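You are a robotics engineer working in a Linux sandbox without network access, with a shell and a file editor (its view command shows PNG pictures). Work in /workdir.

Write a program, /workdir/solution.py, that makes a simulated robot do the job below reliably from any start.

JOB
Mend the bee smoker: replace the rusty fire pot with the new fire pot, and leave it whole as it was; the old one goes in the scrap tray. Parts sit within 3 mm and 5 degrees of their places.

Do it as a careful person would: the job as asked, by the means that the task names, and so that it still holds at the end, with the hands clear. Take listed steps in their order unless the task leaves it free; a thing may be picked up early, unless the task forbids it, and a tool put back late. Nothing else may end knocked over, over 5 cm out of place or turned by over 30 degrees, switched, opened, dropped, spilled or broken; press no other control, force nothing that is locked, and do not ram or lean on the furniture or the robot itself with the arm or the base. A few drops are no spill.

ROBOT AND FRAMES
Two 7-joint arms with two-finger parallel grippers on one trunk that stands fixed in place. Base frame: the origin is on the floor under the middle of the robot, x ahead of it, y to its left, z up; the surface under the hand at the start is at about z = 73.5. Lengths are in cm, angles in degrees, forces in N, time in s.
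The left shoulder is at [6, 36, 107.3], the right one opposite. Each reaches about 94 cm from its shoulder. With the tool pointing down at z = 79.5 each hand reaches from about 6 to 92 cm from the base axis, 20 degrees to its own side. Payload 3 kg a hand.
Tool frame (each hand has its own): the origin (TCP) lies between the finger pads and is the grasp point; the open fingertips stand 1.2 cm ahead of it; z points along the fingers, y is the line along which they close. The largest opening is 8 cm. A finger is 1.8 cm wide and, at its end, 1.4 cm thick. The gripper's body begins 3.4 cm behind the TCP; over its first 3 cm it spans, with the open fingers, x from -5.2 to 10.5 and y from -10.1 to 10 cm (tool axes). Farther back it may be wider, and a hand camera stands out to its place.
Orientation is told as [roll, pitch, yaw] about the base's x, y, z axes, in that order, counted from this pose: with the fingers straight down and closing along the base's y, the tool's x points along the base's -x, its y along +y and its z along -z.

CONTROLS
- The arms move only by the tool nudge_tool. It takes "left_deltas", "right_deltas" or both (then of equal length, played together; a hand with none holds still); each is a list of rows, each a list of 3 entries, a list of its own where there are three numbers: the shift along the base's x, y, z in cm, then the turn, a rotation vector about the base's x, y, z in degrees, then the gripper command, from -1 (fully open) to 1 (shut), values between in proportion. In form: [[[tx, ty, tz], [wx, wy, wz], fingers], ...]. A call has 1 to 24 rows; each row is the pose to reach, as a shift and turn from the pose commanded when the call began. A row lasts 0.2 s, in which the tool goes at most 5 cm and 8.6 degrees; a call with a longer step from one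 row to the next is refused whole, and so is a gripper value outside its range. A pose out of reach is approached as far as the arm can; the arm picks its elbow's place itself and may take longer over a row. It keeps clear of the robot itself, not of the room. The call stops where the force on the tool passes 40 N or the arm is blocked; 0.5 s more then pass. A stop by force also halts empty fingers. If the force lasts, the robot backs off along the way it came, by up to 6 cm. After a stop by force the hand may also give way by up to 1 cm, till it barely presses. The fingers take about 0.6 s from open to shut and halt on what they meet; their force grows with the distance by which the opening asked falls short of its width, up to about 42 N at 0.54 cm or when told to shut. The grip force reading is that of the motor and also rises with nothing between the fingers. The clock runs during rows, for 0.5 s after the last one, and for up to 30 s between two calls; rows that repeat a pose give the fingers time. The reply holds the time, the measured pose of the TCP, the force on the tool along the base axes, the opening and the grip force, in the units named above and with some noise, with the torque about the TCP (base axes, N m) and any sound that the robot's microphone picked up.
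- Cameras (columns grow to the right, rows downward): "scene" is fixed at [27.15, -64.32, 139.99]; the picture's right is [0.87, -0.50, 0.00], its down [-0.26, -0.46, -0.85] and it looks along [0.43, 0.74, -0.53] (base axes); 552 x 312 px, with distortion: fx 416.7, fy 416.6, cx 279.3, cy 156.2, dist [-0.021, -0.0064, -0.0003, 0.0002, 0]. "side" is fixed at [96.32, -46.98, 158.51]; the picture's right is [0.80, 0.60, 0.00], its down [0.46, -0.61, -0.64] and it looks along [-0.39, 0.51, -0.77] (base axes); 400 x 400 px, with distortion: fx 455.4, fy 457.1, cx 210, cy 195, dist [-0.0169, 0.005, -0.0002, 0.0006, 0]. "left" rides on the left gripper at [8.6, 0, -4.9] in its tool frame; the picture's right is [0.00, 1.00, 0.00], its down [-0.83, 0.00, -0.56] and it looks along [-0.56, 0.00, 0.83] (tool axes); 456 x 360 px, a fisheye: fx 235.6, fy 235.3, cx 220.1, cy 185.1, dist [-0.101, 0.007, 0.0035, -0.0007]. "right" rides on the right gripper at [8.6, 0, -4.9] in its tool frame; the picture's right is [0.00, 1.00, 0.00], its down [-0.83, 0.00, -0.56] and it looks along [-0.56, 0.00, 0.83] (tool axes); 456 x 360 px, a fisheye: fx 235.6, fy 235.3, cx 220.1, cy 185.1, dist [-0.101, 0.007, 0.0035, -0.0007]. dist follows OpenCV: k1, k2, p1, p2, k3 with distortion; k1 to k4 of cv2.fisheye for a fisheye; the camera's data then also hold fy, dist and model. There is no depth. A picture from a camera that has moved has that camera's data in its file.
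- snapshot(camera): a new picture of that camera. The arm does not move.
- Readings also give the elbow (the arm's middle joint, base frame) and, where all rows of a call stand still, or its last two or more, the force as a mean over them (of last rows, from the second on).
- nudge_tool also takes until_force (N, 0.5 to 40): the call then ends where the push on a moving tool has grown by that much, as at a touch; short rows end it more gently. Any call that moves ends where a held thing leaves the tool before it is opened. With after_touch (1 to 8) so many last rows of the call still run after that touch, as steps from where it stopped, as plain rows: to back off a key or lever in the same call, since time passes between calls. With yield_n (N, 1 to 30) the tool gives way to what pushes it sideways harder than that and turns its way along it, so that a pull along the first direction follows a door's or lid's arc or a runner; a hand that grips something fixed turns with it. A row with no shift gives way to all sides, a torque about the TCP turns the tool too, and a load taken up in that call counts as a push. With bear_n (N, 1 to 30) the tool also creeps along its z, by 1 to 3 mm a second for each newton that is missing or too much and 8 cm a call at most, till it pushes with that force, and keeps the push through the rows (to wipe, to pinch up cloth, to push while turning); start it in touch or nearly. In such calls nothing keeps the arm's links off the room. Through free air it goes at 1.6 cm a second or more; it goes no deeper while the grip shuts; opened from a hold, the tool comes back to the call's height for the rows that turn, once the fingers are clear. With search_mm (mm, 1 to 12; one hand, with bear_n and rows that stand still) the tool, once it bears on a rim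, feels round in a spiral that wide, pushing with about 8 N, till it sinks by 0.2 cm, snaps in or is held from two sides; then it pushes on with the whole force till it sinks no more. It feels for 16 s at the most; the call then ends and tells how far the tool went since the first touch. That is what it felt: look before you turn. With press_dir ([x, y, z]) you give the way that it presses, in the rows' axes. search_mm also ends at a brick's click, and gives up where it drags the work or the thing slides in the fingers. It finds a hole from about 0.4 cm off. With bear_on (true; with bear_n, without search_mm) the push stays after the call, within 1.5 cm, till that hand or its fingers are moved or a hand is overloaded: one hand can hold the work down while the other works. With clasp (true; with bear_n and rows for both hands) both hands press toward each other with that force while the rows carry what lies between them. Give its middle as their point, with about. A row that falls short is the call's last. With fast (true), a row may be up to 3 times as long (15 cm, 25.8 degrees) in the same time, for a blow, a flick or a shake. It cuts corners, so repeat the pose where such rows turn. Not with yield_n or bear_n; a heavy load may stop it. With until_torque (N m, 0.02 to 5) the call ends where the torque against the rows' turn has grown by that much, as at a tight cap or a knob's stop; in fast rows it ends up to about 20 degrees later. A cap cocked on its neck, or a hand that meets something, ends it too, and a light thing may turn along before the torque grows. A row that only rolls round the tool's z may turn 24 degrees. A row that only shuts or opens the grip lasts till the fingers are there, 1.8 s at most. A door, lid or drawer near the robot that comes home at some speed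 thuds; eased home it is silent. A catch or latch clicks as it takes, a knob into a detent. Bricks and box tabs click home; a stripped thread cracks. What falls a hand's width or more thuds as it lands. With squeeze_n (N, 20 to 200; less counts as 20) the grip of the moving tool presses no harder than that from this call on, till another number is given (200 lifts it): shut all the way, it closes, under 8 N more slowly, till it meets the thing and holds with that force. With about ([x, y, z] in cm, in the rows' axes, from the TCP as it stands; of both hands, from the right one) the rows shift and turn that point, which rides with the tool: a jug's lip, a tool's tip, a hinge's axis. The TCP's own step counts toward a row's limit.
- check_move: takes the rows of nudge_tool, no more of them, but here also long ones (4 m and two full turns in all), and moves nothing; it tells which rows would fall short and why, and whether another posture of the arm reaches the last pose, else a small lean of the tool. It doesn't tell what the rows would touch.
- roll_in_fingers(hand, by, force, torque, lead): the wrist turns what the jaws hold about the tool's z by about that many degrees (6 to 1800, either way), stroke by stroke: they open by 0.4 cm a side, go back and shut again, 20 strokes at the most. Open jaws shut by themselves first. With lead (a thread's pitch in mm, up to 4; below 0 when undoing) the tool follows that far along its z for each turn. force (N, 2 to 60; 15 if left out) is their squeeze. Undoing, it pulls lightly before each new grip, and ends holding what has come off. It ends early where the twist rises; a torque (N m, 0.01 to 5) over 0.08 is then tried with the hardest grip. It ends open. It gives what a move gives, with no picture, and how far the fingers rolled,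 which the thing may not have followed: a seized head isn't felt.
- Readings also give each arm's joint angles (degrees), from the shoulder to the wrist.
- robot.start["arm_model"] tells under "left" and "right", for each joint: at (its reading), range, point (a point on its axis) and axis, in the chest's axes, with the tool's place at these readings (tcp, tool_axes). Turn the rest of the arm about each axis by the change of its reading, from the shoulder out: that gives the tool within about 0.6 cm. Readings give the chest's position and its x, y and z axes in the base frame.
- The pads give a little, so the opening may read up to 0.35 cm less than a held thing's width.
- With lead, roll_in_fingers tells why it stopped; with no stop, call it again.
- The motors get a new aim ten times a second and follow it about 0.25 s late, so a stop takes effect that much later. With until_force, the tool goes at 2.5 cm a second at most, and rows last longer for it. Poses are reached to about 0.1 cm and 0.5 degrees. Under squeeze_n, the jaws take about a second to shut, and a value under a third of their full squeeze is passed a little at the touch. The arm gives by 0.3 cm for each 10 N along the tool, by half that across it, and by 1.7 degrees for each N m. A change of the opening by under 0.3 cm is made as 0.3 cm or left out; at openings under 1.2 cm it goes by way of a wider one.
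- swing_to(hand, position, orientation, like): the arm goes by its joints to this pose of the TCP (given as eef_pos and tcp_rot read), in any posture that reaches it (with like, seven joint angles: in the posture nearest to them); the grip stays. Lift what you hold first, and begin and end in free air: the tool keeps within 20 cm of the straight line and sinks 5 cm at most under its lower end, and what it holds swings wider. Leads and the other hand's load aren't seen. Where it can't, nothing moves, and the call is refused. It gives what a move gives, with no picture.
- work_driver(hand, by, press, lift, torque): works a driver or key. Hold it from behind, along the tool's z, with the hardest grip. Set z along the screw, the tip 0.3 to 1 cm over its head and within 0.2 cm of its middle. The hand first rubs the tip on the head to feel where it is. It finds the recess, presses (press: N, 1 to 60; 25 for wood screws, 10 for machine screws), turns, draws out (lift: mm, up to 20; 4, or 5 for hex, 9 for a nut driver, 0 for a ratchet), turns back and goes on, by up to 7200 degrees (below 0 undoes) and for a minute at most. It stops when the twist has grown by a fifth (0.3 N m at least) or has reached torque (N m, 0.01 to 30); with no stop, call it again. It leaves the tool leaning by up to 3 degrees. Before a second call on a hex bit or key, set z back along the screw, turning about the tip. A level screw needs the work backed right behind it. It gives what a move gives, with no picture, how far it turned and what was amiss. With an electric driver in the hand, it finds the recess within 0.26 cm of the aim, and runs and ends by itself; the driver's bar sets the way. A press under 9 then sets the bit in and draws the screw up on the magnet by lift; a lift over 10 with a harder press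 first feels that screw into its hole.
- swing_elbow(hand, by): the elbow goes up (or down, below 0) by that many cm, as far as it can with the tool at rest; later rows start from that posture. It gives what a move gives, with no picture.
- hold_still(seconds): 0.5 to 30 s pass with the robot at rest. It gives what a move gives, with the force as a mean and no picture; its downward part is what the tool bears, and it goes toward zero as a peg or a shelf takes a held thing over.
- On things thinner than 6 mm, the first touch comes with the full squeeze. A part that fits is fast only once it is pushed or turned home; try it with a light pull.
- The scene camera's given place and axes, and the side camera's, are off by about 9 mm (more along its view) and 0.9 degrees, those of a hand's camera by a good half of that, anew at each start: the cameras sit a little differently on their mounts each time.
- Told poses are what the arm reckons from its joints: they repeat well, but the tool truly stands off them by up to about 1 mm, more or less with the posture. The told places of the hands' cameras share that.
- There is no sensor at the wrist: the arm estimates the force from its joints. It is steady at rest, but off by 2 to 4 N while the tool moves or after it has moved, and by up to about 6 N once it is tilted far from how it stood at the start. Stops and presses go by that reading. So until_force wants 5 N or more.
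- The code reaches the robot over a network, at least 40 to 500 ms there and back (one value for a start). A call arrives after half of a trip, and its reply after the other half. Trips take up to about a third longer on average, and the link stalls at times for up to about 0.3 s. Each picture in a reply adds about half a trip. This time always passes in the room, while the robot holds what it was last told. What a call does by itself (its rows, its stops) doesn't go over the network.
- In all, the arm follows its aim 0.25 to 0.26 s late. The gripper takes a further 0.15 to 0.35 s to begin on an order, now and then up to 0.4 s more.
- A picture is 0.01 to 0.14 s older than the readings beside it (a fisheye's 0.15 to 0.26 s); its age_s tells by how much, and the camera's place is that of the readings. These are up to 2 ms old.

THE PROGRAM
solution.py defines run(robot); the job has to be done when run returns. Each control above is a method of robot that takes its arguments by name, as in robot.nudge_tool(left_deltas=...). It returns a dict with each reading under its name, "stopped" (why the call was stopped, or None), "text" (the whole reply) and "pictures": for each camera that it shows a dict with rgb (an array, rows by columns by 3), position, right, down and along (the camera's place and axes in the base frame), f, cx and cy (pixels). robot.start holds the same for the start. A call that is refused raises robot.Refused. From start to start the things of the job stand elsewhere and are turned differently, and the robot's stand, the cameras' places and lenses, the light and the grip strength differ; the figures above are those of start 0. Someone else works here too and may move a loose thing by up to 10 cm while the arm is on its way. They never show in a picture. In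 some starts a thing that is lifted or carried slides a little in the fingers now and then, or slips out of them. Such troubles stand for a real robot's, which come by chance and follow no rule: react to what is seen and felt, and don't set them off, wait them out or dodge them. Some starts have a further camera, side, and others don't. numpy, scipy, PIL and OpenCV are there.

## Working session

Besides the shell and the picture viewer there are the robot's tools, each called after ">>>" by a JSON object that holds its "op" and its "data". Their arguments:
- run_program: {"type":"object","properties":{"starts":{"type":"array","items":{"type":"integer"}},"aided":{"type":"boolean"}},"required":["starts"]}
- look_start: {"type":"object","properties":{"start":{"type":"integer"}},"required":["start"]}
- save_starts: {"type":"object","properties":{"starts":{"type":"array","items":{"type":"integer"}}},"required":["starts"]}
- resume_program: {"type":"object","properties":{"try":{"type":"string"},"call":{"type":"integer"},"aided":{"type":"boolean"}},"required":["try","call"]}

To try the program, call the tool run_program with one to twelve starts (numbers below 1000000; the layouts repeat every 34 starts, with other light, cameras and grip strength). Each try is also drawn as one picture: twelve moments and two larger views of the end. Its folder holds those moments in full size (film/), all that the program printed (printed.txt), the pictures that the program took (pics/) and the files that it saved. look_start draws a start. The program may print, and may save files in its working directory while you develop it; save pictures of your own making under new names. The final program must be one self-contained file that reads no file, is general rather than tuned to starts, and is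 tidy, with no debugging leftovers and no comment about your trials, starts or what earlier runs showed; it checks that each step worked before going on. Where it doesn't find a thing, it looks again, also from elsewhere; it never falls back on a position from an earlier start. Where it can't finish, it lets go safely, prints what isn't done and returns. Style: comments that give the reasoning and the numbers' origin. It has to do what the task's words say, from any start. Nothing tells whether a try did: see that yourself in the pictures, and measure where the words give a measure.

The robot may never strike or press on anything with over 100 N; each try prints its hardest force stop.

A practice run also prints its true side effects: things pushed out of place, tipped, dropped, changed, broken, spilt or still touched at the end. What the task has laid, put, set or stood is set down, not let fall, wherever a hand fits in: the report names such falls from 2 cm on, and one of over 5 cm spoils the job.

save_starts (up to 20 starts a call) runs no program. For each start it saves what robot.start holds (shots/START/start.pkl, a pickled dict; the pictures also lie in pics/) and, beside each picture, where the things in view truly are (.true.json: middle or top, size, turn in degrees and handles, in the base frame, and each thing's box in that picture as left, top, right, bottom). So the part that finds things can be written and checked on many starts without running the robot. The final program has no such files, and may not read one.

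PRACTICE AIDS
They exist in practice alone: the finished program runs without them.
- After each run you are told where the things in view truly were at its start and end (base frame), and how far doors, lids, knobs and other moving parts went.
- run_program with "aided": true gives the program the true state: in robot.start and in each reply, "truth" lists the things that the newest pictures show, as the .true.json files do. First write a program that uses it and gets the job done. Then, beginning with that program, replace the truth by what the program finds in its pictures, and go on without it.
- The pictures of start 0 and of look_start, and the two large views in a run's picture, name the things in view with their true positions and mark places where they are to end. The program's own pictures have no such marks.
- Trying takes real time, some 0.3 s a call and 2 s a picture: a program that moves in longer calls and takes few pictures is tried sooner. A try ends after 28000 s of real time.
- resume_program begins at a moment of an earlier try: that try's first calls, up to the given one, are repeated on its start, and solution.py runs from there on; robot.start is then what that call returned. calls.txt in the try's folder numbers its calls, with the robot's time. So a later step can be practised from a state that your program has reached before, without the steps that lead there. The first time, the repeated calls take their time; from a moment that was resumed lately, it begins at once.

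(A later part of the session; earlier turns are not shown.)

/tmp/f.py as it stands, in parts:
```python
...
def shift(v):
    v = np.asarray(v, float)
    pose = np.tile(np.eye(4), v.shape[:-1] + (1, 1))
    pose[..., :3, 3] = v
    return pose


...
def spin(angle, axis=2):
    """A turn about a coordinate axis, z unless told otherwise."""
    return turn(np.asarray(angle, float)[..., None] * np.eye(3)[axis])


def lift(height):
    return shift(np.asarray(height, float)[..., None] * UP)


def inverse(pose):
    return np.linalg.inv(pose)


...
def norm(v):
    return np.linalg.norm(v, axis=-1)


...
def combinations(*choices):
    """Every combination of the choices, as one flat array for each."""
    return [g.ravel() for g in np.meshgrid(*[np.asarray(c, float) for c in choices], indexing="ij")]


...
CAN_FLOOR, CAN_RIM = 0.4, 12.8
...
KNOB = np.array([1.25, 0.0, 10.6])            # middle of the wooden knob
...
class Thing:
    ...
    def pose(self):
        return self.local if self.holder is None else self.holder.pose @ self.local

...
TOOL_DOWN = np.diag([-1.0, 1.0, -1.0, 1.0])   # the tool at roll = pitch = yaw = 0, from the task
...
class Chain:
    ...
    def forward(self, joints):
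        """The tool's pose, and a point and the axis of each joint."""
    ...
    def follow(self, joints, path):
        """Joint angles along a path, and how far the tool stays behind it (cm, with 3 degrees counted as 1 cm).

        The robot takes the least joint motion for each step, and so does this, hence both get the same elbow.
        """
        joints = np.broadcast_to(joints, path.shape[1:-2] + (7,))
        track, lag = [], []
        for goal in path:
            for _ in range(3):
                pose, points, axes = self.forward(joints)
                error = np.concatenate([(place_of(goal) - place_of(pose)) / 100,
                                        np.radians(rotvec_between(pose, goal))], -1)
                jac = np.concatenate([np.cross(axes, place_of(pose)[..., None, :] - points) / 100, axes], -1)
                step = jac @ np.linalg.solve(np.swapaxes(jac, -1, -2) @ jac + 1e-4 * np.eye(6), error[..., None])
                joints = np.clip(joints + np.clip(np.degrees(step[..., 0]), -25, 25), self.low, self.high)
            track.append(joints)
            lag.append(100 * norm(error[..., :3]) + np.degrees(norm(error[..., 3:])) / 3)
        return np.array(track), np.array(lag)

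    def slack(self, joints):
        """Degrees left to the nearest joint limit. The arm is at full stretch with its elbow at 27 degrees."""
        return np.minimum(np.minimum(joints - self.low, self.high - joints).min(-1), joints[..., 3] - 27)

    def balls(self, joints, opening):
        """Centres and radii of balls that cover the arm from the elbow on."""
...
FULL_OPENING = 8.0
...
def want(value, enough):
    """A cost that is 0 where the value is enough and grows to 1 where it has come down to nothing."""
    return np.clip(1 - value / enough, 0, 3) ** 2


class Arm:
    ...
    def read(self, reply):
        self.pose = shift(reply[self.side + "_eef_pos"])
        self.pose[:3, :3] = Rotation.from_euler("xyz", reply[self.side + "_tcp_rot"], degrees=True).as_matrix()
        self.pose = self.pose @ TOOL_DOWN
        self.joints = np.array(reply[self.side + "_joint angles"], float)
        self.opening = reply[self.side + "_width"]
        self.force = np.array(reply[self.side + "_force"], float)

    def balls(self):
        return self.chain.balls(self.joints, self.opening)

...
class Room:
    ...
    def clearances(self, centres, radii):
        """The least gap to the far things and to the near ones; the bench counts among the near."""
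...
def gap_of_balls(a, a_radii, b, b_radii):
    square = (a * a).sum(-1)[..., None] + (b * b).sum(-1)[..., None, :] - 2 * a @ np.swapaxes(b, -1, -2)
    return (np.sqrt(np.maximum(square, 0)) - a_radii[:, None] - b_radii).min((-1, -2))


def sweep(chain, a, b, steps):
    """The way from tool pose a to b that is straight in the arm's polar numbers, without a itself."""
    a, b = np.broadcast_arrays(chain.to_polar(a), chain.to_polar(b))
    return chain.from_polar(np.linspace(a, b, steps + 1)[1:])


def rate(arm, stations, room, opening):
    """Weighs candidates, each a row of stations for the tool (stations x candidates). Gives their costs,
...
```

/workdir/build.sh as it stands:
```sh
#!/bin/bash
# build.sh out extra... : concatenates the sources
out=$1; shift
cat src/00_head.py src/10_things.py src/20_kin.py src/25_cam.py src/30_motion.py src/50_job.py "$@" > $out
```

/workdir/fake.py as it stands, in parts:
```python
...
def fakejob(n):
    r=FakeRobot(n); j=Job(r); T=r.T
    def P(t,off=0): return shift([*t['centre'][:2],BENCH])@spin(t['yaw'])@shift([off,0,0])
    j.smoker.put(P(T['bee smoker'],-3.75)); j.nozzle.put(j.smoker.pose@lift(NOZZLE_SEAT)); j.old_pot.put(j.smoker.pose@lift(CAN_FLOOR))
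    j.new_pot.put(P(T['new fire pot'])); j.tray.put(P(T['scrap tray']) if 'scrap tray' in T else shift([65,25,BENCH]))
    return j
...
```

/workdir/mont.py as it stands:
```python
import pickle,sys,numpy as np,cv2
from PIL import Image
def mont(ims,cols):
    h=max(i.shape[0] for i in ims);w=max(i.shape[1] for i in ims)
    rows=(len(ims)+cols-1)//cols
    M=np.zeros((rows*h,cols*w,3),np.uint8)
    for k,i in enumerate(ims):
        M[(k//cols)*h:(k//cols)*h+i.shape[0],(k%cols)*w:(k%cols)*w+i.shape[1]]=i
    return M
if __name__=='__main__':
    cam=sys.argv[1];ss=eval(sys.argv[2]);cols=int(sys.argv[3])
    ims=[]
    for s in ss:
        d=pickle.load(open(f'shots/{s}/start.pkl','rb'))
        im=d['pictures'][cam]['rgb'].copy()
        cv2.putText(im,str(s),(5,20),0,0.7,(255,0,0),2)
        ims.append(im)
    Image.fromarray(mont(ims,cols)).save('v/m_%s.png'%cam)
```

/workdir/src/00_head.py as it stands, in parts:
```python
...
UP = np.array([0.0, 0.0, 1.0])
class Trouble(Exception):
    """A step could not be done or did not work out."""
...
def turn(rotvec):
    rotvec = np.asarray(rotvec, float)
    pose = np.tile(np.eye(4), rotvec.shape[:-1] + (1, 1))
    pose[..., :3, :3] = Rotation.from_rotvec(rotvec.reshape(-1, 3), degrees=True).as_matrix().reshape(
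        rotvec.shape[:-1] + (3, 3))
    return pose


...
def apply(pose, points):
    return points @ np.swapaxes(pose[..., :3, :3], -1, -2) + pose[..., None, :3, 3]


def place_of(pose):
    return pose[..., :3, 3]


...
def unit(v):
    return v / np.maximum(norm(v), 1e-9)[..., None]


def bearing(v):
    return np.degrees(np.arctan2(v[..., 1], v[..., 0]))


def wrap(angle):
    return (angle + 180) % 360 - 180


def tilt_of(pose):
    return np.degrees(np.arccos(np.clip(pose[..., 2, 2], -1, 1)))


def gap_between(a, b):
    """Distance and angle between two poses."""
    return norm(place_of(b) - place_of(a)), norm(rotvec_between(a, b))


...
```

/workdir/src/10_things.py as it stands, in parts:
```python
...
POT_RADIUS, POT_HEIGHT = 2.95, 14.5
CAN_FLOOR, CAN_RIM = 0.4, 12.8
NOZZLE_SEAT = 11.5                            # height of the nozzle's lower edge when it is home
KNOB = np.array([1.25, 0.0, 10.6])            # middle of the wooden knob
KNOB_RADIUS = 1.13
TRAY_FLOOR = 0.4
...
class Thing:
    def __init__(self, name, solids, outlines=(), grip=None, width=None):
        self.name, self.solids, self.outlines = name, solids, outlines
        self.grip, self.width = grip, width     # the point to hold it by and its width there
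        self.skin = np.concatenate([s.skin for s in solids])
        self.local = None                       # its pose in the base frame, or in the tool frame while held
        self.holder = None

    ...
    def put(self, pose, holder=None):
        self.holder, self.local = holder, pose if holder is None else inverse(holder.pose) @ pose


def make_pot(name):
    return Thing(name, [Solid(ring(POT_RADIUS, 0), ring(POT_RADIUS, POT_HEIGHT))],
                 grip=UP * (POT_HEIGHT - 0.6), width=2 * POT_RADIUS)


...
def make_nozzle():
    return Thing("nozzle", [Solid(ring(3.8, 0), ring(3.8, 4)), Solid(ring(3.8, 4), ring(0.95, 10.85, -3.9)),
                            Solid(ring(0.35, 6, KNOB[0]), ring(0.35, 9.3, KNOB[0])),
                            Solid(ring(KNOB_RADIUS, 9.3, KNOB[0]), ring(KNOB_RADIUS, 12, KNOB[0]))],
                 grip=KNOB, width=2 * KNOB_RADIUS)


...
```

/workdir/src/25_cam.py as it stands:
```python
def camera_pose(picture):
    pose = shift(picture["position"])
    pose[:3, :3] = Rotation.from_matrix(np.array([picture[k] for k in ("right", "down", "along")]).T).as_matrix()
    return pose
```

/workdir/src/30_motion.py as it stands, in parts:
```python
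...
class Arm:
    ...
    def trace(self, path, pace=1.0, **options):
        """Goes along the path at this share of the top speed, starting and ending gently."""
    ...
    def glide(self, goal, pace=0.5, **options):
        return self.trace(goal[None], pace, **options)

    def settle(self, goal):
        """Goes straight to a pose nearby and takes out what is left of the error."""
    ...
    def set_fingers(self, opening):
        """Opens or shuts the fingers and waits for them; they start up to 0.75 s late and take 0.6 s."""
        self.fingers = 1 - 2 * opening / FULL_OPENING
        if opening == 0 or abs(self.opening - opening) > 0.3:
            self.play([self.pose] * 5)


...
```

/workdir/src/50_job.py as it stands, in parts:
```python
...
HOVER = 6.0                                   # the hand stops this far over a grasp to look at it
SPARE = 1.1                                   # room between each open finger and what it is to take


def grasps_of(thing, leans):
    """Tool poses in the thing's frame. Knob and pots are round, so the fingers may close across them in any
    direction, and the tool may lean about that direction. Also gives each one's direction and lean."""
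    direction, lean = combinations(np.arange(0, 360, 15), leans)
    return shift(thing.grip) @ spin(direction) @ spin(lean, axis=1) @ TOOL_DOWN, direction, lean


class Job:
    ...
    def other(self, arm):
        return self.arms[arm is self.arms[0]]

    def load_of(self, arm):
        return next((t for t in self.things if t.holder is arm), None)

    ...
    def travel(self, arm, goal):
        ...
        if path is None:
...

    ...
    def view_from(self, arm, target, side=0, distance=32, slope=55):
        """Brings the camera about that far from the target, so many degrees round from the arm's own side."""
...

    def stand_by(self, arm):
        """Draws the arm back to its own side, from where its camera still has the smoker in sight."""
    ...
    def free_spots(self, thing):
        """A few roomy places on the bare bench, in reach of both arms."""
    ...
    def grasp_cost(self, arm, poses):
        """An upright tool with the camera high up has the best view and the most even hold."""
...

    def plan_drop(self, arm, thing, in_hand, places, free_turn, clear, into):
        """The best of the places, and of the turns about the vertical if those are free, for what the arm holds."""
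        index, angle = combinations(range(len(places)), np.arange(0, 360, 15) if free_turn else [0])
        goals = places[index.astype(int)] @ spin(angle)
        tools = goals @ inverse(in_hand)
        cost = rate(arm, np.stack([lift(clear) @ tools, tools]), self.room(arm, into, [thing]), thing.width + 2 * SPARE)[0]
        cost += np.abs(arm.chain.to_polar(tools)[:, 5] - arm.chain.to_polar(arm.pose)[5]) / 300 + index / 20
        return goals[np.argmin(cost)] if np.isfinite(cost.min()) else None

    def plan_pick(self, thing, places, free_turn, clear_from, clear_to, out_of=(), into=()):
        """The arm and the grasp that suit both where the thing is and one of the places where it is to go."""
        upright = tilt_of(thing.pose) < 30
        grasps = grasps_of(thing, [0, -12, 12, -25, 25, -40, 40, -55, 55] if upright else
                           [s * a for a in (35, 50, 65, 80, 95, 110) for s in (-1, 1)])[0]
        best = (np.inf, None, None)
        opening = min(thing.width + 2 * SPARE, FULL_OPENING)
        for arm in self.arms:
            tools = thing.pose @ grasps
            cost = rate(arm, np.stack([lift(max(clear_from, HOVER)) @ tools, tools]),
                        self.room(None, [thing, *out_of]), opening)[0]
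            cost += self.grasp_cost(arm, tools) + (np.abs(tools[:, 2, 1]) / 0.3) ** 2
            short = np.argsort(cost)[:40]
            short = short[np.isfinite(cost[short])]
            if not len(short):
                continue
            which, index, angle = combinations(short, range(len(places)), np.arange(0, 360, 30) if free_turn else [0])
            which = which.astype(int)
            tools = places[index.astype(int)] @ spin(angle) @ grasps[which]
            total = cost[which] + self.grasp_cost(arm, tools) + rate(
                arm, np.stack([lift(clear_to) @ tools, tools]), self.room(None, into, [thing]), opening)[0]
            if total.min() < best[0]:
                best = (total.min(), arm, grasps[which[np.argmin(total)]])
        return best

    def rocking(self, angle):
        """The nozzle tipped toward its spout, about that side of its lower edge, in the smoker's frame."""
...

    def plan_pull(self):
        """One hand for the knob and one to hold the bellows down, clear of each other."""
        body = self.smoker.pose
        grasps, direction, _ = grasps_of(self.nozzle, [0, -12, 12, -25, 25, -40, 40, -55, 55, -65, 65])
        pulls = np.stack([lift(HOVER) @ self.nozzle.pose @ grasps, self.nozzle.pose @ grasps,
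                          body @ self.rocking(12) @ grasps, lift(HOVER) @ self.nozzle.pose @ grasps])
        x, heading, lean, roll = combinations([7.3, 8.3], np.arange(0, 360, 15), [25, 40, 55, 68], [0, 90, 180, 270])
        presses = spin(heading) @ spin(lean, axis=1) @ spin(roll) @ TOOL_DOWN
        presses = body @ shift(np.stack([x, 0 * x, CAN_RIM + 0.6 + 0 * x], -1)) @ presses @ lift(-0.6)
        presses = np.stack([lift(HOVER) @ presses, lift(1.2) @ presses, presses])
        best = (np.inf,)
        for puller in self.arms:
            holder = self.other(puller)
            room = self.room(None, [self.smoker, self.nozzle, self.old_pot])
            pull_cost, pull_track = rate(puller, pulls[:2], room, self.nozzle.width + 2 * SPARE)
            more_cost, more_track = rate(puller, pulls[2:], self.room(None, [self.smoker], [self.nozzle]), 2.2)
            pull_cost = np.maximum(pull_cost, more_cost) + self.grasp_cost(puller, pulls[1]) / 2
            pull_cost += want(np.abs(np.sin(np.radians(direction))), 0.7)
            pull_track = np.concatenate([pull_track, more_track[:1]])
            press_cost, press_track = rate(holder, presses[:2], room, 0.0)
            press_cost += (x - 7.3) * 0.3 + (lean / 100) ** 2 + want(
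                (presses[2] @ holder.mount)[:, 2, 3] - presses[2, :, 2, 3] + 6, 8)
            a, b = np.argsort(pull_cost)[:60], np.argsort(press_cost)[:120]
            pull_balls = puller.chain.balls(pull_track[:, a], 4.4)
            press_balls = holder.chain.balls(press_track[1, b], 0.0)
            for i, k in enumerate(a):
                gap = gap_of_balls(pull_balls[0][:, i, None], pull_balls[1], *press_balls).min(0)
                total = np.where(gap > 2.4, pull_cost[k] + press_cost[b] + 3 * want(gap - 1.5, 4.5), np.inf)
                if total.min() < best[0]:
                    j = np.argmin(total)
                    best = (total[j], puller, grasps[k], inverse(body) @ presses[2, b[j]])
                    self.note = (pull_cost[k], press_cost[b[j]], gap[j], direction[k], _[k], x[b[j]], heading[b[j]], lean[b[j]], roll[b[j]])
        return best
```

```bash
cd /workdir && python - <<'E'
s=open('src/50_job.py').read()
i=s.index("    def plan_pull(self):")
s=s[:i]+'''    def plan_pull(self):
        """One hand for the knob and one to hold the bellows down, clear of each other."""
        body = self.smoker.pose
        grasps, direction, _ = grasps_of(self.nozzle, [0, -12, 12, -25, 25, -40, 40, -52, 52, -64, 64])
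        pulls = np.stack([self.nozzle.pose @ grasps, lift(HOVER) @ self.nozzle.pose @ grasps,
                          body @ self.rocking(12) @ grasps])
        x, y, heading, lean, roll = combinations([7.3, 8.3], [0, -1.6, 1.6], np.arange(-120, 121, 15),
                                                 [25, 40, 55, 68], np.arange(0, 360, 45))
        presses = spin(heading) @ spin(lean, axis=1) @ spin(roll) @ TOOL_DOWN
        presses = body @ shift(np.stack([x, y, CAN_RIM + 0.6 + 0 * x], -1)) @ presses @ lift(-0.6)
        presses = np.stack([lift(1.2) @ presses, lift(HOVER) @ presses])
        room = self.room(None, [self.smoker, self.nozzle, self.old_pot])
        best = (np.inf,)
        for puller in self.arms:
            holder = self.other(puller)
            pull_cost, pull_track = rate(puller, pulls[:2], room, self.nozzle.width + 2 * SPARE)
            rock_cost, rock_track = rate(puller, pulls[2:], self.room(None, [self.smoker], [self.nozzle]), 2.2)
            pull_cost = np.maximum(pull_cost, rock_cost) + self.grasp_cost(puller, pulls[0]) / 2
            pull_cost += want(np.abs(np.sin(np.radians(direction))), 0.7)
            pull_balls, pull_radii = puller.chain.balls(np.concatenate([pull_track, rock_track]), 4.4)
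            press_cost, press_track = rate(holder, presses, room, 0.0)
            press_cost += (x - 7.3) * 0.3 + np.abs(y) * 0.15 + (lean / 100) ** 2 + want(
                (presses[0] @ holder.mount)[:, 2, 3] - presses[0, :, 2, 3] + 6, 8)
            press_balls, press_radii = holder.chain.balls(press_track[0], 0.0)
            big = press_radii > 3
            for k in np.argsort(pull_cost):
                rest = np.flatnonzero(pull_cost[k] + press_cost < best[0])
                for use in (big, slice(None)):          # the big balls first, as they rule out most pairs
                    gap = gap_of_balls(pull_balls[:, k, None][:, :, use], pull_radii[use],
                                       press_balls[rest][:, use], press_radii[use]).min(0, initial=np.inf)
                    total = pull_cost[k] + press_cost[rest] + 3 * want(gap - 1.5, 4.5)
                    keep = np.argsort(np.where(gap > 2.4, total, np.inf))[:min(40, (gap > 2.4).sum())]
                    rest, total, gap = rest[keep], total[keep], gap[keep]
                if len(rest) and total[0] < best[0]:
                    best = (total[0], puller, grasps[k], inverse(body) @ lift(-1.2) @ presses[0, rest[0]])
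                    j=rest[0]; self.note = (pull_cost[k], press_cost[j], gap[0], direction[k], _[k], x[j], y[j], heading[j], lean[j], roll[j])
        return best


'''
open('src/50_job.py','w').write(s)
E
./build.sh /tmp/f.py fake.py; export OMP_NUM_THREADS=1; (python /tmp/f.py "[0,1,3,4,7,13]" > /tmp/o1 2>&1 &  python /tmp/f.py "[21,25,26,31,32,33]" > /tmp/o2 2>&1; wait); cat /tmp/o1 /tmp/o2
```

```text
 0 pull 1.03 l [0.3, 0.7, 5.7, 30.0, -25.0, 7.3, 0.0, 30.0, 68.0, 315.0] | old 0.22 r 12 | new 0.25 r  0 | noz 0.14 r  0 [46. -6.] 2s
 1 pull 1.55 r [0.6, 0.8, 4.8, 345.0, 0.0, 7.3, 0.0, -15.0, 68.0, 45.0] | old 0.71 l 25 | new 0.24 r  0 | noz 0.20 r  0 [58.  3.] 4s
 3 pull 1.56 r [0.6, 0.8, 4.8, 345.0, 0.0, 7.3, 0.0, -15.0, 68.0, 45.0] | old 0.12 r  0 | new 0.24 r  0 | noz 0.21 r  0 [ 46. -18.] 4s
 4 pull 1.74 l [0.7, 0.7, 4.4, 60.0, -25.0, 7.3, 1.6, 45.0, 68.0, 0.0] | old 0.19 l 12 | new 0.28 l 12 | noz 0.29 r 12 [ 52. -18.] 5s
 7 pull 1.41 r [0.3, 0.9, 4.9, 330.0, 0.0, 7.3, -1.6, -30.0, 68.0, 45.0] | old 0.20 r 12 | new 0.24 r  0 | noz 0.15 r  0 [49. -6.] 4s
13 pull 2.21 r [0.2, 1.4, 4.0, 315.0, 12.0, 8.3, -1.6, -60.0, 55.0, 225.0] | old 0.20 r 12 | new 0.22 r  0 | noz 0.20 r  0 [46. -6.] 4s
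21 pull 2.28 l [0.5, 1.2, 4.1, 150.0, 40.0, 7.3, -1.6, -90.0, 68.0, 90.0] | old 0.12 r  0 | new 0.21 r  0 | noz 0.17 r  0 [ 55. -15.] 2s
25 pull 3.44 l [2.0, 0.7, 3.8, 75.0, -52.0, 7.3, 1.6, 30.0, 68.0, 0.0] | old 0.20 r 12 | new 0.31 r 12 | noz 0.25 r 12 [ 43. -18.] 2s
26 pull 1.44 l [0.7, 0.5, 4.7, 30.0, -40.0, 7.3, 0.0, 0.0, 68.0, 0.0] | old 0.12 r  0 | new 0.24 r  0 | noz 0.16 r  0 [ 46. -18.] 2s
31 pull 1.17 l [0.3, 0.5, 4.4, 330.0, -25.0, 7.3, 0.0, -30.0, 68.0, 0.0] | old 0.21 l 12 | new 5.59 r 55 | noz 0.15 r  0 [52. -3.] 2s
32 pull inf NONE | old 0.61 r 25 | new 0.33 r 12 | noz 0.21 r 12 [43.  3.] 2s
33 pull 3.51 l [0.3, 2.7, 4.2, 330.0, 25.0, 8.3, 0.0, 30.0, 68.0, 180.0] | old 0.20 l 12 | new 0.31 r 12 | noz 0.29 r 12 [49. -9.] 6s
```

```bash
cd /workdir && cat > /tmp/x.py <<'E'
j=fakejob(33); body=j.smoker.pose
room=j.room(None,[j.smoker,j.nozzle,j.old_pot]); arm=j.arms[1]
for heading in (15,30,45,60,75,90):
  for lean in (40,55,68):
    out=[]
    for roll in (0,45,135,180,225,315):
        p=body@shift([7.3,1.6,CAN_RIM+1.8])@spin(heading)@spin(lean,axis=1)@spin(roll)@TOOL_DOWN@lift(-.6)
        w,lag=arm.chain.follow(arm.joints,sweep(arm.chain,arm.pose,p[None],8))
        f,n=room.clearances(*arm.chain.balls(w[-1],0))
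        out.append('%4.1f %3.0f %4.1f %4.1f'%(lag[-1,0],arm.chain.slack(w[-1])[0],f[0],n[0]))
    print(heading,lean,' | '.join(out))
j=fakejob(32); arm=j.arms[0]
room=j.room(None,[j.smoker,j.nozzle,j.old_pot])
for d in (-120,-105,-90,-75):
  for lean in (52,64,75,-52,-64,-75):
    p=j.nozzle.pose@shift(KNOB)@spin(d if lean>0 else d+180)@spin(lean,axis=1)@TOOL_DOWN
    w,lag=arm.chain.follow(arm.joints,sweep(arm.chain,arm.pose,p[None],8))
    f,n=room.clearances(*arm.chain.balls(w[-1],4.4))
    print(d,lean,'%4.1f %3.0f %4.1f %4.1f'%(lag[-1,0],arm.chain.slack(w[-1])[0],f[0],n[0]),w[-1,0].round())
E
sed 's/^if __name__.*/if False:/' fake.py > /tmp/fk.py; ./build.sh /tmp/f.py /tmp/fk.py /tmp/x.py; python /tmp/f.py
```

```text
15 40  0.0  25  4.6  0.9 |  0.0  22  6.0  0.9 |  0.0  26  2.5  0.9 |  0.0  26  4.6  1.2 |  0.0  26  1.7  0.9 |  0.0  26  2.5  0.9
15 55  0.0   5  2.9  1.2 |  0.1   1  6.0  0.8 |  0.0   3  1.6  0.8 |  0.0   3  2.9  1.2 |  0.0   4  1.5  0.8 |  0.0   5  1.6  0.8
15 68  7.8   0  1.6 -1.0 |  8.8   0  6.0  0.7 |  7.7   0  3.5 -0.5 |  7.4   0  2.9 -0.5 |  7.3   0  4.5 -0.7 |  7.2   0  3.3 -1.1
30 40  4.6   0  4.6  0.7 |  0.0  37  6.0  0.9 |  0.0  36  1.3  0.9 |  0.0  35  4.8  1.2 |  0.0  34  0.7  0.9 |  0.0  16  1.3  0.9
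30 55 10.1   0  2.0  1.1 |  0.0  38  4.8  0.8 |  0.1  37 -0.3  0.8 |  0.1  38  3.5  1.2 |  0.4  17  0.7  0.8 | 25.7   0  1.7  2.0
30 68 38.1   0  4.9  0.8 |  0.0  35  3.5  0.7 |  0.0  34 -0.7  0.6 |  0.0  34  0.9  1.1 |  0.1   9  1.1  0.7 | 24.2   0  3.2  1.2
45 40 10.1   0  4.4  0.3 |  0.0  53  5.6  0.9 |  0.0  51  1.8  0.9 |  0.0  51  2.3  1.2 |  0.0  50  1.9  0.9 |  2.4   0  1.3  0.9
45 55 36.2   0 -2.4  0.2 |  0.0  58  3.7  0.8 |  0.0  57 -0.4  0.8 |  0.0  57  2.6  1.2 |  0.1  39  1.8  0.8 | 17.8   0  1.1  0.7
45 68 41.1   0  0.4  1.1 |  0.0  59  1.4  0.7 |  0.0  59 -2.3  0.7 |  0.0  59  0.9  1.1 |  0.1  21  1.4  0.7 | 24.0   0  1.2  0.8
60 40  0.0  40  5.2  1.2 |  0.0  59  4.4  0.2 |  0.0  59  3.1  0.9 |  0.0  59  0.7  1.2 |  0.0  58  4.2  0.2 |  6.3   0  1.5  0.9
60 55  0.0  58  3.3  1.2 |  0.0  58  1.3  0.8 |  0.0  58  0.4  0.8 |  0.0  58  1.3  1.2 |  0.1  43  3.0  0.8 | 15.2   0 -1.0  0.8
60 68  0.0  56  0.5  1.1 |  0.0  56 -0.2  0.7 |  0.0  56 -2.2  0.7 |  0.0  56  0.5  1.1 |  0.1  30  0.5  0.7 | 21.2   0 -0.6  0.5
75 40  0.0  47  5.2  1.2 |  0.0  56  2.5 -1.2 |  0.0  56  3.2  0.9 |  0.0  55  1.1  1.2 |  0.0  55  2.5 -1.2 |  8.7   0  2.7  1.0
75 55  0.0  54  3.3  1.2 |  0.0  53  0.4  0.8 |  0.0  53  2.5  0.8 |  0.0  53  1.6  1.2 |  0.1  45  0.6  0.8 | 14.0   0  0.3  0.9
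75 68  0.0  50  0.7  1.1 |  0.0  50 -2.4  0.7 |  0.0  50  0.7  0.7 |  0.0  50  0.7  1.1 |  0.1  35 -0.6  0.7 | 18.1   0 -0.7  0.6
90 40  0.0  51  6.0  0.5 |  0.0  51  1.4 -1.8 |  0.0  50  1.3  0.9 |  0.0  50  3.2  0.5 |  0.0  50  1.4 -1.8 | 10.5   0  4.7  0.3
90 55  0.0  46  3.7  1.1 |  0.0  46 -0.8 -0.6 |  0.0  46  1.1  0.8 |  0.0  46  3.5  1.1 |  0.1  45 -0.8 -0.6 | 13.5   0  3.1  0.9
90 68  0.0  41  0.9  1.1 |  0.0  41 -1.7  0.7 |  0.0  41  1.7  0.7 |  0.1  40  2.1  1.1 |  0.1  40 -1.1  0.7 | 15.7   0  2.3  0.7
-120 52  1.2   0  6.0 -0.1 [  22.   73.   27.   42.   -2.   19. -209.]
-120 64  4.9   0  6.0 -1.0 [  15.   78.   43.   47.  -10.    4. -209.]
-120 75  6.4   0  5.2 -0.6 [  10.   91.   66.   44.  -32.   -3. -209.]
-120 -52  0.4  14  6.0  0.0 [ 28.  72.  14.  41.  17.  20. -39.]
-120 -64  0.5  18  6.0 -0.4 [ 24.  73.  27.  45.  33.   7. -64.]
-120 -75  1.5  11  6.0 -0.9 [  22.   77.   41.   38.   63.    4. -106.]
-105 52  1.0  17  6.0  0.0 [  25.   72.   17.   44.  -23.   14. -173.]
-105 64  2.6  16  2.5 -0.3 [  25.   75.   13.   43.  -34.   -1. -161.]
-105 75  2.7   1  3.5 -0.7 [  28.   85.   -1.   28.  -36.  -11. -145.]
-105 -52  0.4  18  6.0  0.0 [30. 70.  7. 45. -6. 13. -1.]
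-105 -64  0.6  20  2.7 -0.3 [30. 73.  8. 47. -9. -3.  1.]
-105 -75  1.1   9 -1.5 -0.7 [ 30.  83.   8.  36. -12. -13.   3.]
-90 52  0.7  13  5.6 -0.3 [  30.   71.    6.   40.  -40.   20. -140.]
-90 64  1.2  14  4.9 -0.2 [  34.   73.   -7.   41.  -57.    8. -113.]
-90 75  1.4   5  6.0 -0.2 [ 39.  78. -31.  32. -74.   2. -74.]
-90 -52  0.5  15  5.4 -0.3 [ 34.  71.  -2.  42. -28.  18.  36.]
-90 -64  1.0  16  4.1 -0.2 [ 37.  73. -16.  43. -44.   5.  63.]
-90 -75  2.5   4  6.0 -0.2 [ 38.  78. -26.  31. -79.   3. 106.]
-75 52  0.8   0  5.6 -0.1 [  35.   77.    4.   27.  -47.   36. -123.]
-75 64  0.5  11  4.1 -0.1 [ 36.  72.  -4.  38. -68.  26. -98.]
-75 75  0.4  12  5.2 -0.0 [ 38.  72.  -9.  39. -89.  26. -74.]
-75 -52  0.8   1  5.6 -0.1 [ 36.  77.  -2.  28. -41.  35.  56.]
-75 -64  0.7  11  4.0 -0.1 [ 37.  72.  -6.  38. -65.  25.  82.]
-75 -75  0.6  11  5.2 -0.0 [ 37.  72.  -5.  38. -92.  27. 106.]
```

```bash
cd /workdir && python - <<'E'
s=open('src/20_kin.py').read()
s=s.replace("""            for _ in range(3):
                pose, points, axes = self.forward(joints)
""","""            for _ in range(8):
                pose, points, axes = self.forward(joints)
""")
s=s.replace("""                jac = np.concatenate""","""                behind = 100 * norm(error[..., :3]) + np.degrees(norm(error[..., 3:])) / 3
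                if behind.max() < 0.05:
                    break
                jac = np.concatenate""")
s=s.replace("1e-4 * np.eye(6)","3e-5 * np.eye(6)")
s=s.replace("lag.append(100 * norm(error[..., :3]) + np.degrees(norm(error[..., 3:])) / 3)","lag.append(behind)")
open('src/20_kin.py','w').write(s)
s=open('src/10_things.py').read()
s=s.replace("grip=None, width=None)","grip=None, width=None, opening=None)").replace("""        self.grip, self.width = grip, width     # the point to hold it by and its width there
""","""        self.grip, self.width = grip, width     # the point to hold it by and its width there
        self.opening = opening                  # how far the fingers open to take it
""").replace("width=2 * POT_RADIUS)","width=2 * POT_RADIUS, opening=8.0)").replace("grip=KNOB, width=2 * KNOB_RADIUS)","grip=KNOB, width=2 * KNOB_RADIUS, opening=3.8)").replace("0.0, 10.6])","0.0, 10.8])")
open('src/10_things.py','w').write(s)
s=open('src/50_job.py').read()
s=s.replace("self.nozzle.width + 2 * SPARE","self.nozzle.opening").replace("min(thing.width + 2 * SPARE, FULL_OPENING)","thing.opening").replace("thing.width + 2 * SPARE","thing.opening")
s=s.replace("""SPARE = 1.1                                   # room between each open finger and what it is to take
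""","")
s=s.replace("np.concatenate([pull_track, rock_track]), 4.4)","np.concatenate([pull_track, rock_track]), self.nozzle.opening)")
open('src/50_job.py','w').write(s)
E
./build.sh /tmp/f.py fake.py; export OMP_NUM_THREADS=1; (python /tmp/f.py "[0,1,3,4,7,13]" > /tmp/o1 2>&1 &  python /tmp/f.py "[21,25,26,31,32,33]" > /tmp/o2 2>&1; wait); cat /tmp/o1 /tmp/o2
```

```text
 0 pull 1.25 l [0.5, 0.7, 5.7, 30.0, -25.0, 7.3, 0.0, 30.0, 68.0, 315.0] | old 0.22 r 12 | new 0.25 r  0 | noz 0.35 r  0 [46. -6.] 3s
 1 pull 1.73 r [0.8, 0.8, 4.9, 345.0, 0.0, 7.3, 0.0, -15.0, 68.0, 45.0] | old 0.71 l 25 | new 0.24 r  0 | noz 0.42 r  0 [58.  3.] 6s
 3 pull 1.70 r [0.3, 1.0, 4.3, 225.0, 0.0, 7.3, 0.0, 0.0, 55.0, 180.0] | old 0.12 r  0 | new 0.24 r  0 | noz 0.43 r  0 [ 46. -18.] 5s
 4 pull 1.48 l [0.5, 0.7, 4.6, 60.0, -25.0, 7.3, 1.6, 45.0, 68.0, 0.0] | old 0.19 l 12 | new 0.28 l 12 | noz 0.52 r 12 [ 52. -18.] 5s
 7 pull 1.59 r [0.5, 0.9, 5.0, 330.0, 0.0, 7.3, -1.6, -30.0, 68.0, 45.0] | old 0.20 r 12 | new 0.24 r  0 | noz 0.37 r  0 [49. -6.] 4s
13 pull 2.32 r [0.4, 1.4, 4.1, 315.0, 12.0, 8.3, -1.6, -60.0, 55.0, 225.0] | old 0.20 r 12 | new 0.22 r  0 | noz 0.42 r  0 [46. -6.] 5s
21 pull 2.48 l [0.9, 0.9, 3.8, 150.0, 52.0, 7.3, -1.6, -60.0, 40.0, 180.0] | old 0.12 r  0 | new 0.21 r  0 | noz 0.38 r  0 [ 55. -15.] 2s
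25 pull 2.35 l [1.0, 0.7, 4.0, 255.0, 40.0, 7.3, 1.6, 45.0, 68.0, 0.0] | old 0.20 r 12 | new 0.31 r 12 | noz 0.46 r 12 [ 43. -18.] 3s
26 pull 1.44 l [0.6, 0.7, 5.2, 225.0, 40.0, 7.3, 0.0, 0.0, 55.0, 225.0] | old 0.12 r  0 | new 0.24 r  0 | noz 0.37 r  0 [ 46. -18.] 3s
31 pull 1.34 l [0.5, 0.5, 4.4, 315.0, -25.0, 7.3, 0.0, -30.0, 68.0, 0.0] | old 0.21 l 12 | new 1.62 r 40 | noz 0.35 r  0 [52. -3.] 2s
32 pull 2.41 l [1.1, 0.7, 3.9, 255.0, 52.0, 7.3, 1.6, 15.0, 68.0, 0.0] | old 0.61 r 25 | new 0.33 r 12 | noz 0.42 r 12 [43.  3.] 3s
33 pull 2.88 l [0.9, 0.6, 3.0, 255.0, 40.0, 7.3, 1.6, 30.0, 40.0, 180.0] | old 0.20 l 12 | new 0.31 r 12 | noz 0.52 r 12 [49. -9.] 6s
```

```bash
cd /workdir && df -h . | tail -1 && cat > src/60_steps.py <<'E'
    # ------------------------------------------------------------ picking up and setting down

    def look(self, arms, things, tag=""):
        """Measures the things anew. Says whether one of them is no longer about where it was."""
        before = [t.pose for t in things]
        self.eyes.update(arms, things, tag)
        return any(max(np.array(gap_between(a, t.pose)) / (1.5, 12)) > 1 for a, t in zip(before, things))

    def take(self, arm, thing, grasp, also=()):
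        arm.fingers = 1 - 2 * thing.opening / FULL_OPENING
        self.travel(arm, lift(HOVER) @ thing.pose @ grasp)
        if self.look([arm], [thing, *also], "hover"):
            raise Moved(f"the {thing.name} has been moved")
        goal = thing.pose @ grasp
        arm.settle(lift(2.5) @ goal)
        arm.glide(goal, 0.2, until_force=10)
        if gap_between(arm.pose, goal)[0] > 0.5:
            raise Trouble(f"the fingers met something on the way down to the {thing.name}")
        arm.settle(goal)
        self.look([arm], [thing], "grasp")
        arm.set_fingers(0)
        if abs(arm.opening - thing.width + 0.1) > 0.4:
            raise Trouble(f"the fingers missed the {thing.name}")
        thing.put(thing.pose, arm)
        thing.local[1, 3] -= apply(thing.local, thing.grip[None])[0, 1]      # the fingers centre what they take

    def carry(self, arm, poses, pace, **options):
        reply = arm.trace(np.array(poses), pace, **options)
        self.check_hold(arm)
        return reply

    def check_hold(self, arm):
        thing = self.load_of(arm)
        if arm.opening < thing.width / 3:
            thing.put(thing.pose)
            raise Trouble(f"the {thing.name} slipped out of the fingers")

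    def let_go(self, arm):
        thing = self.load_of(arm)
        thing.put(thing.pose)
        arm.set_fingers(thing.opening)
        arm.glide(lift(HOVER) @ arm.pose)

    def bring_over(self, arm, thing, goal, clear, target=None):
        """Brings the held thing over its goal (in the target's frame, if there is one) and lines it up by eye."""
        def aim():
            return lift(clear) @ (goal if target is None else target.pose @ goal) @ inverse(thing.local)
        self.travel(arm, lift(1) @ aim())
        for _ in range(4):
            self.check_hold(arm)
            if self.look(self.arms, [thing] + ([] if target is None else [target]), "over"):
                self.travel(arm, lift(1) @ aim())
                continue
            far, angle = gap_between(lift(-1) @ arm.pose, aim())
            arm.settle(aim())
            if far < 0.5 and angle < 3:
                return lift(-clear) @ aim()
            arm.settle(lift(1) @ aim())
        raise Trouble(f"the {thing.name} could not be lined up")

    def lower(self, arm, goal, force=6):
        """Straight down till the load bears, or 0.4 cm past the goal. Gives the height left over the goal."""
        for _ in range(3):
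            height = arm.pose[2, 3]
            reply = self.carry(arm, [lift(-0.4) @ goal], 0.11, until_force=force)
            # The force reading drifts in motion, so a stop is believed only if the hand will not go on.
            if not reply["stopped"] or arm.pose[2, 3] - goal[2, 3] < 0.25 or height - arm.pose[2, 3] < 0.3:
                break
        return arm.pose[2, 3] - goal[2, 3]

    def set_down(self, arm, thing, places, into=None):
        near = [] if into is None else [into]
        clear = 2.0 if into is None else 4.0
        goal = self.plan_drop(arm, thing, thing.local, places, True, clear + 1, near)
        if goal is None:
            raise Trouble(f"the {arm.side} hand can't set the {thing.name} down")
        tool = self.bring_over(arm, thing, goal if into is None else inverse(into.pose) @ goal, clear, into)
        left = self.lower(arm, tool)
        print("   set down", thing.name, round(left, 2))
        if left > 1.0:
            raise Trouble(f"the {thing.name} met something before it stood")
        self.let_go(arm)
        self.look([arm], [thing], "left")

    def pick_up(self, thing, places, free_turn, clear_to, out_of=(), into=()):
        clear = CAN_RIM + 1.2 if out_of else 3.0
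        cost, arm, grasp = self.plan_pick(thing, places, free_turn, clear, clear_to, out_of, into)
        if arm is None:
            raise Trouble(f"no way to move the {thing.name}")
        print("   pick", thing.name, arm.side, round(cost, 2))
        self.stand_by(self.other(arm))
        self.take(arm, thing, grasp, out_of)
        self.carry(arm, [lift(clear) @ arm.pose], 0.35)
        return arm

    # ------------------------------------------------------------ the steps

    def take_nozzle_off(self):
        plan = self.plan_pull()
        if len(plan) == 1:
            raise Trouble("the two hands can't both reach the smoker")
        _, puller, grasp, press = plan
        print("   pull", puller.side, np.round(self.note, 1))
        holder = self.other(puller)
        self.stand_by(puller)
        holder.fingers = 1
        self.travel(holder, lift(HOVER) @ self.smoker.pose @ press)
        if self.look(self.arms, [self.smoker, self.nozzle], "press"):
            raise Moved("the smoker has been moved")
        holder.settle(lift(1.5) @ self.smoker.pose @ press)
        holder.glide(lift(-1.2) @ self.smoker.pose @ press, 0.06, until_force=5)
        print("   pressed", round(holder.pose[2, 3] - (self.smoker.pose @ press)[2, 3], 2), holder.force)
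        self.take(puller, self.nozzle, grasp, [self.smoker])
        body, held = self.smoker.pose, inverse(self.nozzle.local)
        start = puller.pose @ inverse(body @ self.rocking(0) @ held)
        self.carry(puller, [start @ lift(a / 30) @ body @ self.rocking(a) @ held for a in range(2, 13, 2)], 0.12)
        self.look([puller], [self.smoker, self.nozzle], "rocked")
        self.carry(puller, [lift(1) @ puller.pose, start @ lift(2.4) @ body @ self.rocking(0) @ held], 0.12)
        self.carry(puller, [start @ lift(HOVER) @ body @ self.rocking(0) @ held], 0.3)
        holder.glide(lift(2) @ holder.pose)
        holder.fingers = -1
        self.stand_by(holder)
        self.look(self.arms, [self.nozzle, self.smoker, self.old_pot], "off")
        self.set_down(puller, self.nozzle, self.free_spots(self.nozzle))

    def scrap_old_pot(self):
        places = (self.tray.pose @ lift(TRAY_FLOOR))[None]
        arm = self.pick_up(self.old_pot, places, True, 5, [self.smoker], [self.tray])
        self.set_down(arm, self.old_pot, places, self.tray)

    def fit_new_pot(self):
        pot, clear = self.new_pot, CAN_RIM - CAN_FLOOR + 1.0
        arm = self.pick_up(pot, (self.smoker.pose @ lift(CAN_FLOOR))[None], True, clear + 1, into=[self.smoker])
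        goal = self.plan_drop(arm, pot, pot.local, (self.smoker.pose @ lift(CAN_FLOOR))[None], True, clear + 1,
                              [self.smoker])
        if goal is None:
            raise Trouble("no way to the can")
        tool = self.bring_over(arm, pot, inverse(self.smoker.pose) @ goal, clear, self.smoker)
        left = self.lower(arm, tool)
        print("   pot in", round(left, 2))
        if left > 1.0:
            raise Trouble("the new pot did not go into the can")
        self.let_go(arm)
        self.look([arm], [pot, self.smoker], "left")

    def put_nozzle_on(self):
        arm = self.pick_up(self.nozzle, (self.smoker.pose @ lift(NOZZLE_SEAT))[None], False, 5.5,
                           into=[self.smoker, self.new_pot])
        tool = self.bring_over(arm, self.nozzle, lift(NOZZLE_SEAT), 4.5, self.smoker)
        arm.settle(lift(1.8) @ tool)
        self.look(self.arms, [self.nozzle, self.smoker], "near")
        for force in (6, 22):
            reply = self.carry(arm, [lift(-1.5) @ tool], 0.04, until_force=force)
            print("   push", round(arm.pose[2, 3] - tool[2, 3], 2), arm.force, "snap" in reply["text"])
        self.carry(arm, [tool], 0.2)
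        self.let_go(arm)
        self.look([arm], [self.nozzle, self.smoker], "on")

    def work(self):
        self.eyes.survey()
        for step in (self.take_nozzle_off, self.scrap_old_pot, self.fit_new_pot, self.put_nozzle_on):
            for _ in range(3):
                try:
                    print(step.__name__)
                    step()
                    break
                except Moved as news:
                    print("MOVED", news)
        for arm in self.arms:
            self.stand_by(arm)
        self.look(self.arms, self.things[:5], "end")


class Moved(Trouble):
    """A thing is not where it was, so the plan has to be made anew."""


E
cat > aided.py <<'E'
import pickle
NAMES={'smoker':'bee smoker','nozzle':'smoker nozzle','rusty fire pot':'rusty fire pot','new fire pot':'new fire pot','scrap tray':'scrap tray','leaflet':'smoker leaflet'}
MID={'smoker':[3.75,0,6.4],'nozzle':[-0.35,0,6],'rusty fire pot':[0,0,7.25],'new fire pot':[0,0,7.25],'scrap tray':[0,0,1.5]}
LOG=[]
class Eyes:
    def __init__(s,job):
        s.job=job; s.truth={}
        s.note(job.robot.start,'start')
    def note(s,o,tag):
        tr={t['name']:t for t in o.get('truth') or []}; s.truth.update(tr); j=s.job
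        for c,p in o['pictures'].items():
            LOG.append(dict(tag=tag,cam=c,pic=p,truth=tr,arms={a.side:dict(pose=a.pose,joints=a.joints,opening=a.opening,mount=a.mount) for a in j.arms},
               things={t.name:(t.pose,t.holder and t.holder.side) for t in j.things if t.local is not None}))
        return tr
    def bare_bench(s,spots): return spots[:,0]>44
    def set(s,t,tr,tag):
        d=tr.get(NAMES[t.name])
        if d is None or t.name not in MID: return
        if t.local is not None:
            e=np.array(d['centre'])-apply(t.pose,np.array([MID[t.name]]))[0]
            yw=0 if 'pot' in t.name else wrap(d['yaw']-bearing(t.pose[:3,0]))
            if norm(e)>0.25 or abs(yw)>2 or abs(d['tilt']-tilt_of(t.pose))>1.5: print('      TRUTH',tag,t.name,'held' if t.holder else '',e.round(2),'yaw',round(yw,1),'tilt',d['tilt'],'believed',round(tilt_of(t.pose),1))
        if t.holder is None:
            yaw=bearing(t.pose[:3,0]) if 'pot' in t.name and t.local is not None else d['yaw']
            if d['tilt']<3: t.put(shift(d['centre'])@spin(yaw)@shift(-np.array(MID[t.name])))
        elif norm(e)>0.25 and tag!='rocked':
            g=apply(t.pose,t.grip[None])[0]; m=apply(t.pose,np.array([MID[t.name]]))[0]
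            a,b=m-g,np.array(d['centre'])-g
            w=np.degrees(np.cross(unit(a),unit(b)))
            t.put(shift(g+unit(b)*(norm(b)-norm(a)))@turn(w)@shift(-g)@t.pose,t.holder)
    def update(s,arms,things,tag=''):
        tr={}
        for a in arms: tr.update(s.note(s.job.robot.snapshot(camera=a.side),tag))
        for t in s.job.things:
            if t in things or t.local is None or (t.holder is None and t.name not in('nozzle','rusty fire pot')): s.set(t,tr,tag)
    def survey(s):
        j=s.job
        for t in j.things: s.set(t,s.truth,'start')
        for arm in j.arms:
            j.stand_by(j.other(arm))
            s.update([j.other(arm)],j.things,'standby')
            for side,dist,slope in ((-45,30,55),(35,28,70),(0,30,40)):
                j.view_from(arm,place_of(j.smoker.pose)+UP*14,side,dist,slope)
                s.update([arm],j.things,'calib')
        j.old_pot.put(j.smoker.pose@lift(CAN_FLOOR))
class Spy:
    def __init__(s,r): s.r=r; s.start=r.start; s.Refused=r.Refused; s.n=0
    def __getattr__(s,k):
        def f(**kw):
            o=getattr(s.r,k)(**kw); s.n+=1
            h=[l for l in o['text'].split('\n') if 'heard' in l]
            if h or (o['stopped'] and 'until_force' not in kw): print('      call',s.n,'t',o.get('clock'),o['stopped'],h)
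            return o
        return f
def run(robot):
    job=Job(Spy(robot))
    try: job.work()
    except Trouble as t:
        print('TROUBLE',t)
        job.eyes.update(job.arms,job.things,'trouble')
    finally:
        pickle.dump((robot.start['arm_model'],LOG),open('views.pkl','wb'))
E
sed -i 's#src/50_job.py#src/50_job.py src/60_steps.py#' build.sh; ./build.sh solution.py aided.py; python -c "import solution"
```

```text
/dev/vda        252G  1.8G   80G   3% /
```

>>> {"op": "run_program", "data": {"starts": [0,9], "aided": true}}

```text
start 0: the program ran to its end; ended at 131 s after 61 calls; force stops 0; side effects: none; picture: runs/013_start0/film.png
truly, at the start (base frame, cm): bee smoker middle [73.9, -18.1, 79.9], turned -97.0 degrees; new fire pot middle [63.5, -19.2, 80.7], turned -79.0 degrees; smoker nozzle middle [74.4, -14.1, 91.0], turned -97.0 degrees; porch scrap top [66.8, 19.1, 73.9], turned -102.0 degrees; scrap tray middle [66.8, 19.1, 75.0], turned -102.0 degrees
truly, at the end (base frame, cm): bee smoker middle [74.0, -17.2, 79.9], turned -97.0 degrees; new fire pot middle [63.5, -19.2, 80.7], turned -79.0 degrees; smoker nozzle middle [46.2, -5.5, 79.5], turned -105.0 degrees; rusty fire pot middle [74.6, -13.5, 81.2], turned -100.0 degrees; porch scrap top [66.8, 19.1, 73.9], turned -102.0 degrees; scrap tray middle [66.8, 19.1, 75.0], turned -102.0 degrees; smoker leaflet middle [95.4, -0.9, 86.8], turned -84.0 degrees
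take_nozzle_off
   pull left [  0.5   0.7   5.7  30.  -25.    7.3   0.   30.   68.  315. ]
   pressed 0.7 [ 2.5 -3.   1.1]
      call 32 t 73.8 None ['heard: pop']
      TRUTH rocked smoker  [0.  0.3 0.1] yaw 0.0 tilt 1 believed 0.0
      TRUTH off smoker  [ 0.1  0.6 -0.1] yaw 0.0 tilt 0 believed 0.0
      TRUTH off rusty fire pot  [ 0.14  0.78 -0.05] yaw 0 tilt 0 believed 0.0
   set down nozzle 0.07
scrap_old_pot
   pick rusty fire pot right 0.24
      call 57 t 123.0 stopped in row 5 (right hand): the held thing left the tool; the commanded pose is now the measured one []
TROUBLE the rusty fire pot slipped out of the fingers
      TRUTH trouble rusty fire pot  [  7.78 -32.59  -5.02] yaw 0 tilt 0 believed 0.4

start 9: the program ran to its end; ended at 113 s after 58 calls; force stops 0; side effects: none; picture: runs/013_start9/film.png
truly, at the start (base frame, cm): bee smoker middle [69.2, -4.8, 79.9], turned -111.0 degrees; new fire pot middle [45.3, 2.7, 80.7], turned -54.0 degrees; smoker nozzle middle [70.6, -1.1, 91.0], turned -111.0 degrees; porch scrap top [53.7, 24.9, 73.9], turned -118.0 degrees; scrap tray middle [53.7, 24.9, 75.0], turned -118.0 degrees
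truly, at the end (base frame, cm): bee smoker middle [69.5, -4.7, 79.9], turned -114.0 degrees; new fire pot middle [45.3, 2.7, 80.7], turned -54.0 degrees; smoker nozzle middle [46.3, -20.7, 79.5], turned -135.0 degrees; rusty fire pot middle [65.3, 14.2, 76.4], turned 145.0 degrees; porch scrap top [53.7, 24.9, 73.9], turned -118.0 degrees; scrap tray middle [53.7, 24.9, 75.0], turned -118.0 degrees; smoker leaflet middle [93.5, -0.9, 86.8], turned -82.0 degrees
take_nozzle_off
   pull left [  0.4   0.7   5.   30.  -12.    7.3   0.   30.   68.   45. ]
   pressed 0.58 [ 1.9 -2.4  0.6]
      call 29 t 59.7 None ['heard: pop']
   set down nozzle 0.05
scrap_old_pot
   pick rusty fire pot right 0.13
      call 56 t 112.2 stopped in row 8 (right hand): the held thing left the tool; the commanded pose is now the measured one ['heard: thud']
TROUBLE the right hand was stopped on its way
      TRUTH trouble smoker  [0.3 0.  0. ] yaw -3.0 tilt 0 believed 0.0
      TRUTH trouble rusty fire pot held [  4.38   9.52 -26.02] yaw 0 tilt 90 believed 0.3
```

```bash
cd /workdir && cat > mv.py <<'E'
import pickle,sys,numpy as np,cv2
from PIL import Image
from mont import mont
M,L=pickle.load(open(sys.argv[1]+'/views.pkl','rb'))
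if len(sys.argv)==2:
    print([(i,l['tag'],l['cam'][0]) for i,l in enumerate(L)]); sys.exit()
idx=eval(sys.argv[2]); sc=float(sys.argv[3]); cols=int(sys.argv[4])
ims=[]
for i in idx:
    im=cv2.resize(L[i]['pic']['rgb'],None,fx=sc,fy=sc,interpolation=cv2.INTER_CUBIC)
    cv2.putText(im,f"{i} {L[i]['tag']} {L[i]['cam']}",(5,20),0,0.6,(255,0,0),2); ims.append(im)
Image.fromarray(mont(ims,cols)).save('v/a.png')
E
python mv.py runs/013_start0; tail -n 12 runs/013_start0/calls.txt | cut -c1-400; tail -n 9 runs/013_start9/calls.txt | cut -c1-400; python mv.py runs/013_start9 "range(4,28)" 0.8 6
```

```text
[(0, 'start', 's'), (1, 'start', 'r'), (2, 'start', 'l'), (3, 'start', 's'), (4, 'standby', 'r'), (5, 'calib', 'l'), (6, 'calib', 'l'), (7, 'calib', 'l'), (8, 'standby', 'l'), (9, 'calib', 'r'), (10, 'calib', 'r'), (11, 'calib', 'r'), (12, 'press', 'l'), (13, 'press', 'r'), (14, 'hover', 'l'), (15, 'grasp', 'l'), (16, 'rocked', 'l'), (17, 'off', 'l'), (18, 'off', 'r'), (19, 'over', 'l'), (20, 'over', 'r'), (21, 'left', 'l'), (22, 'hover', 'r'), (23, 'grasp', 'r'), (24, 'trouble', 'l'), (25, 'trouble', 'r')]
50 110.4 s nudge_tool
51 114.5 s nudge_tool
52 114.8 s snapshot
53 116.6 s nudge_tool
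54 118.7 s nudge_tool
55 119.1 s snapshot
56 121.4 s nudge_tool
57 123.0 s nudge_tool
58 128.0 s nudge_tool
59 130.3 s nudge_tool
60 130.6 s snapshot
61 131.0 s snapshot
50 100.1 s snapshot
51 101.9 s nudge_tool
52 103.9 s nudge_tool
53 104.1 s snapshot
54 106.4 s nudge_tool
55 109.4 s nudge_tool
56 112.2 s nudge_tool
57 112.4 s snapshot
58 112.6 s snapshotTraceback (most recent call last):
  File "/workdir/mv.py", line 10, in <module>
    im=cv2.resize(L[i]['pic']['rgb'],None,fx=sc,fy=sc,interpolation=cv2.INTER_CUBIC)
                  ~^^^
IndexError: list index out of range
```

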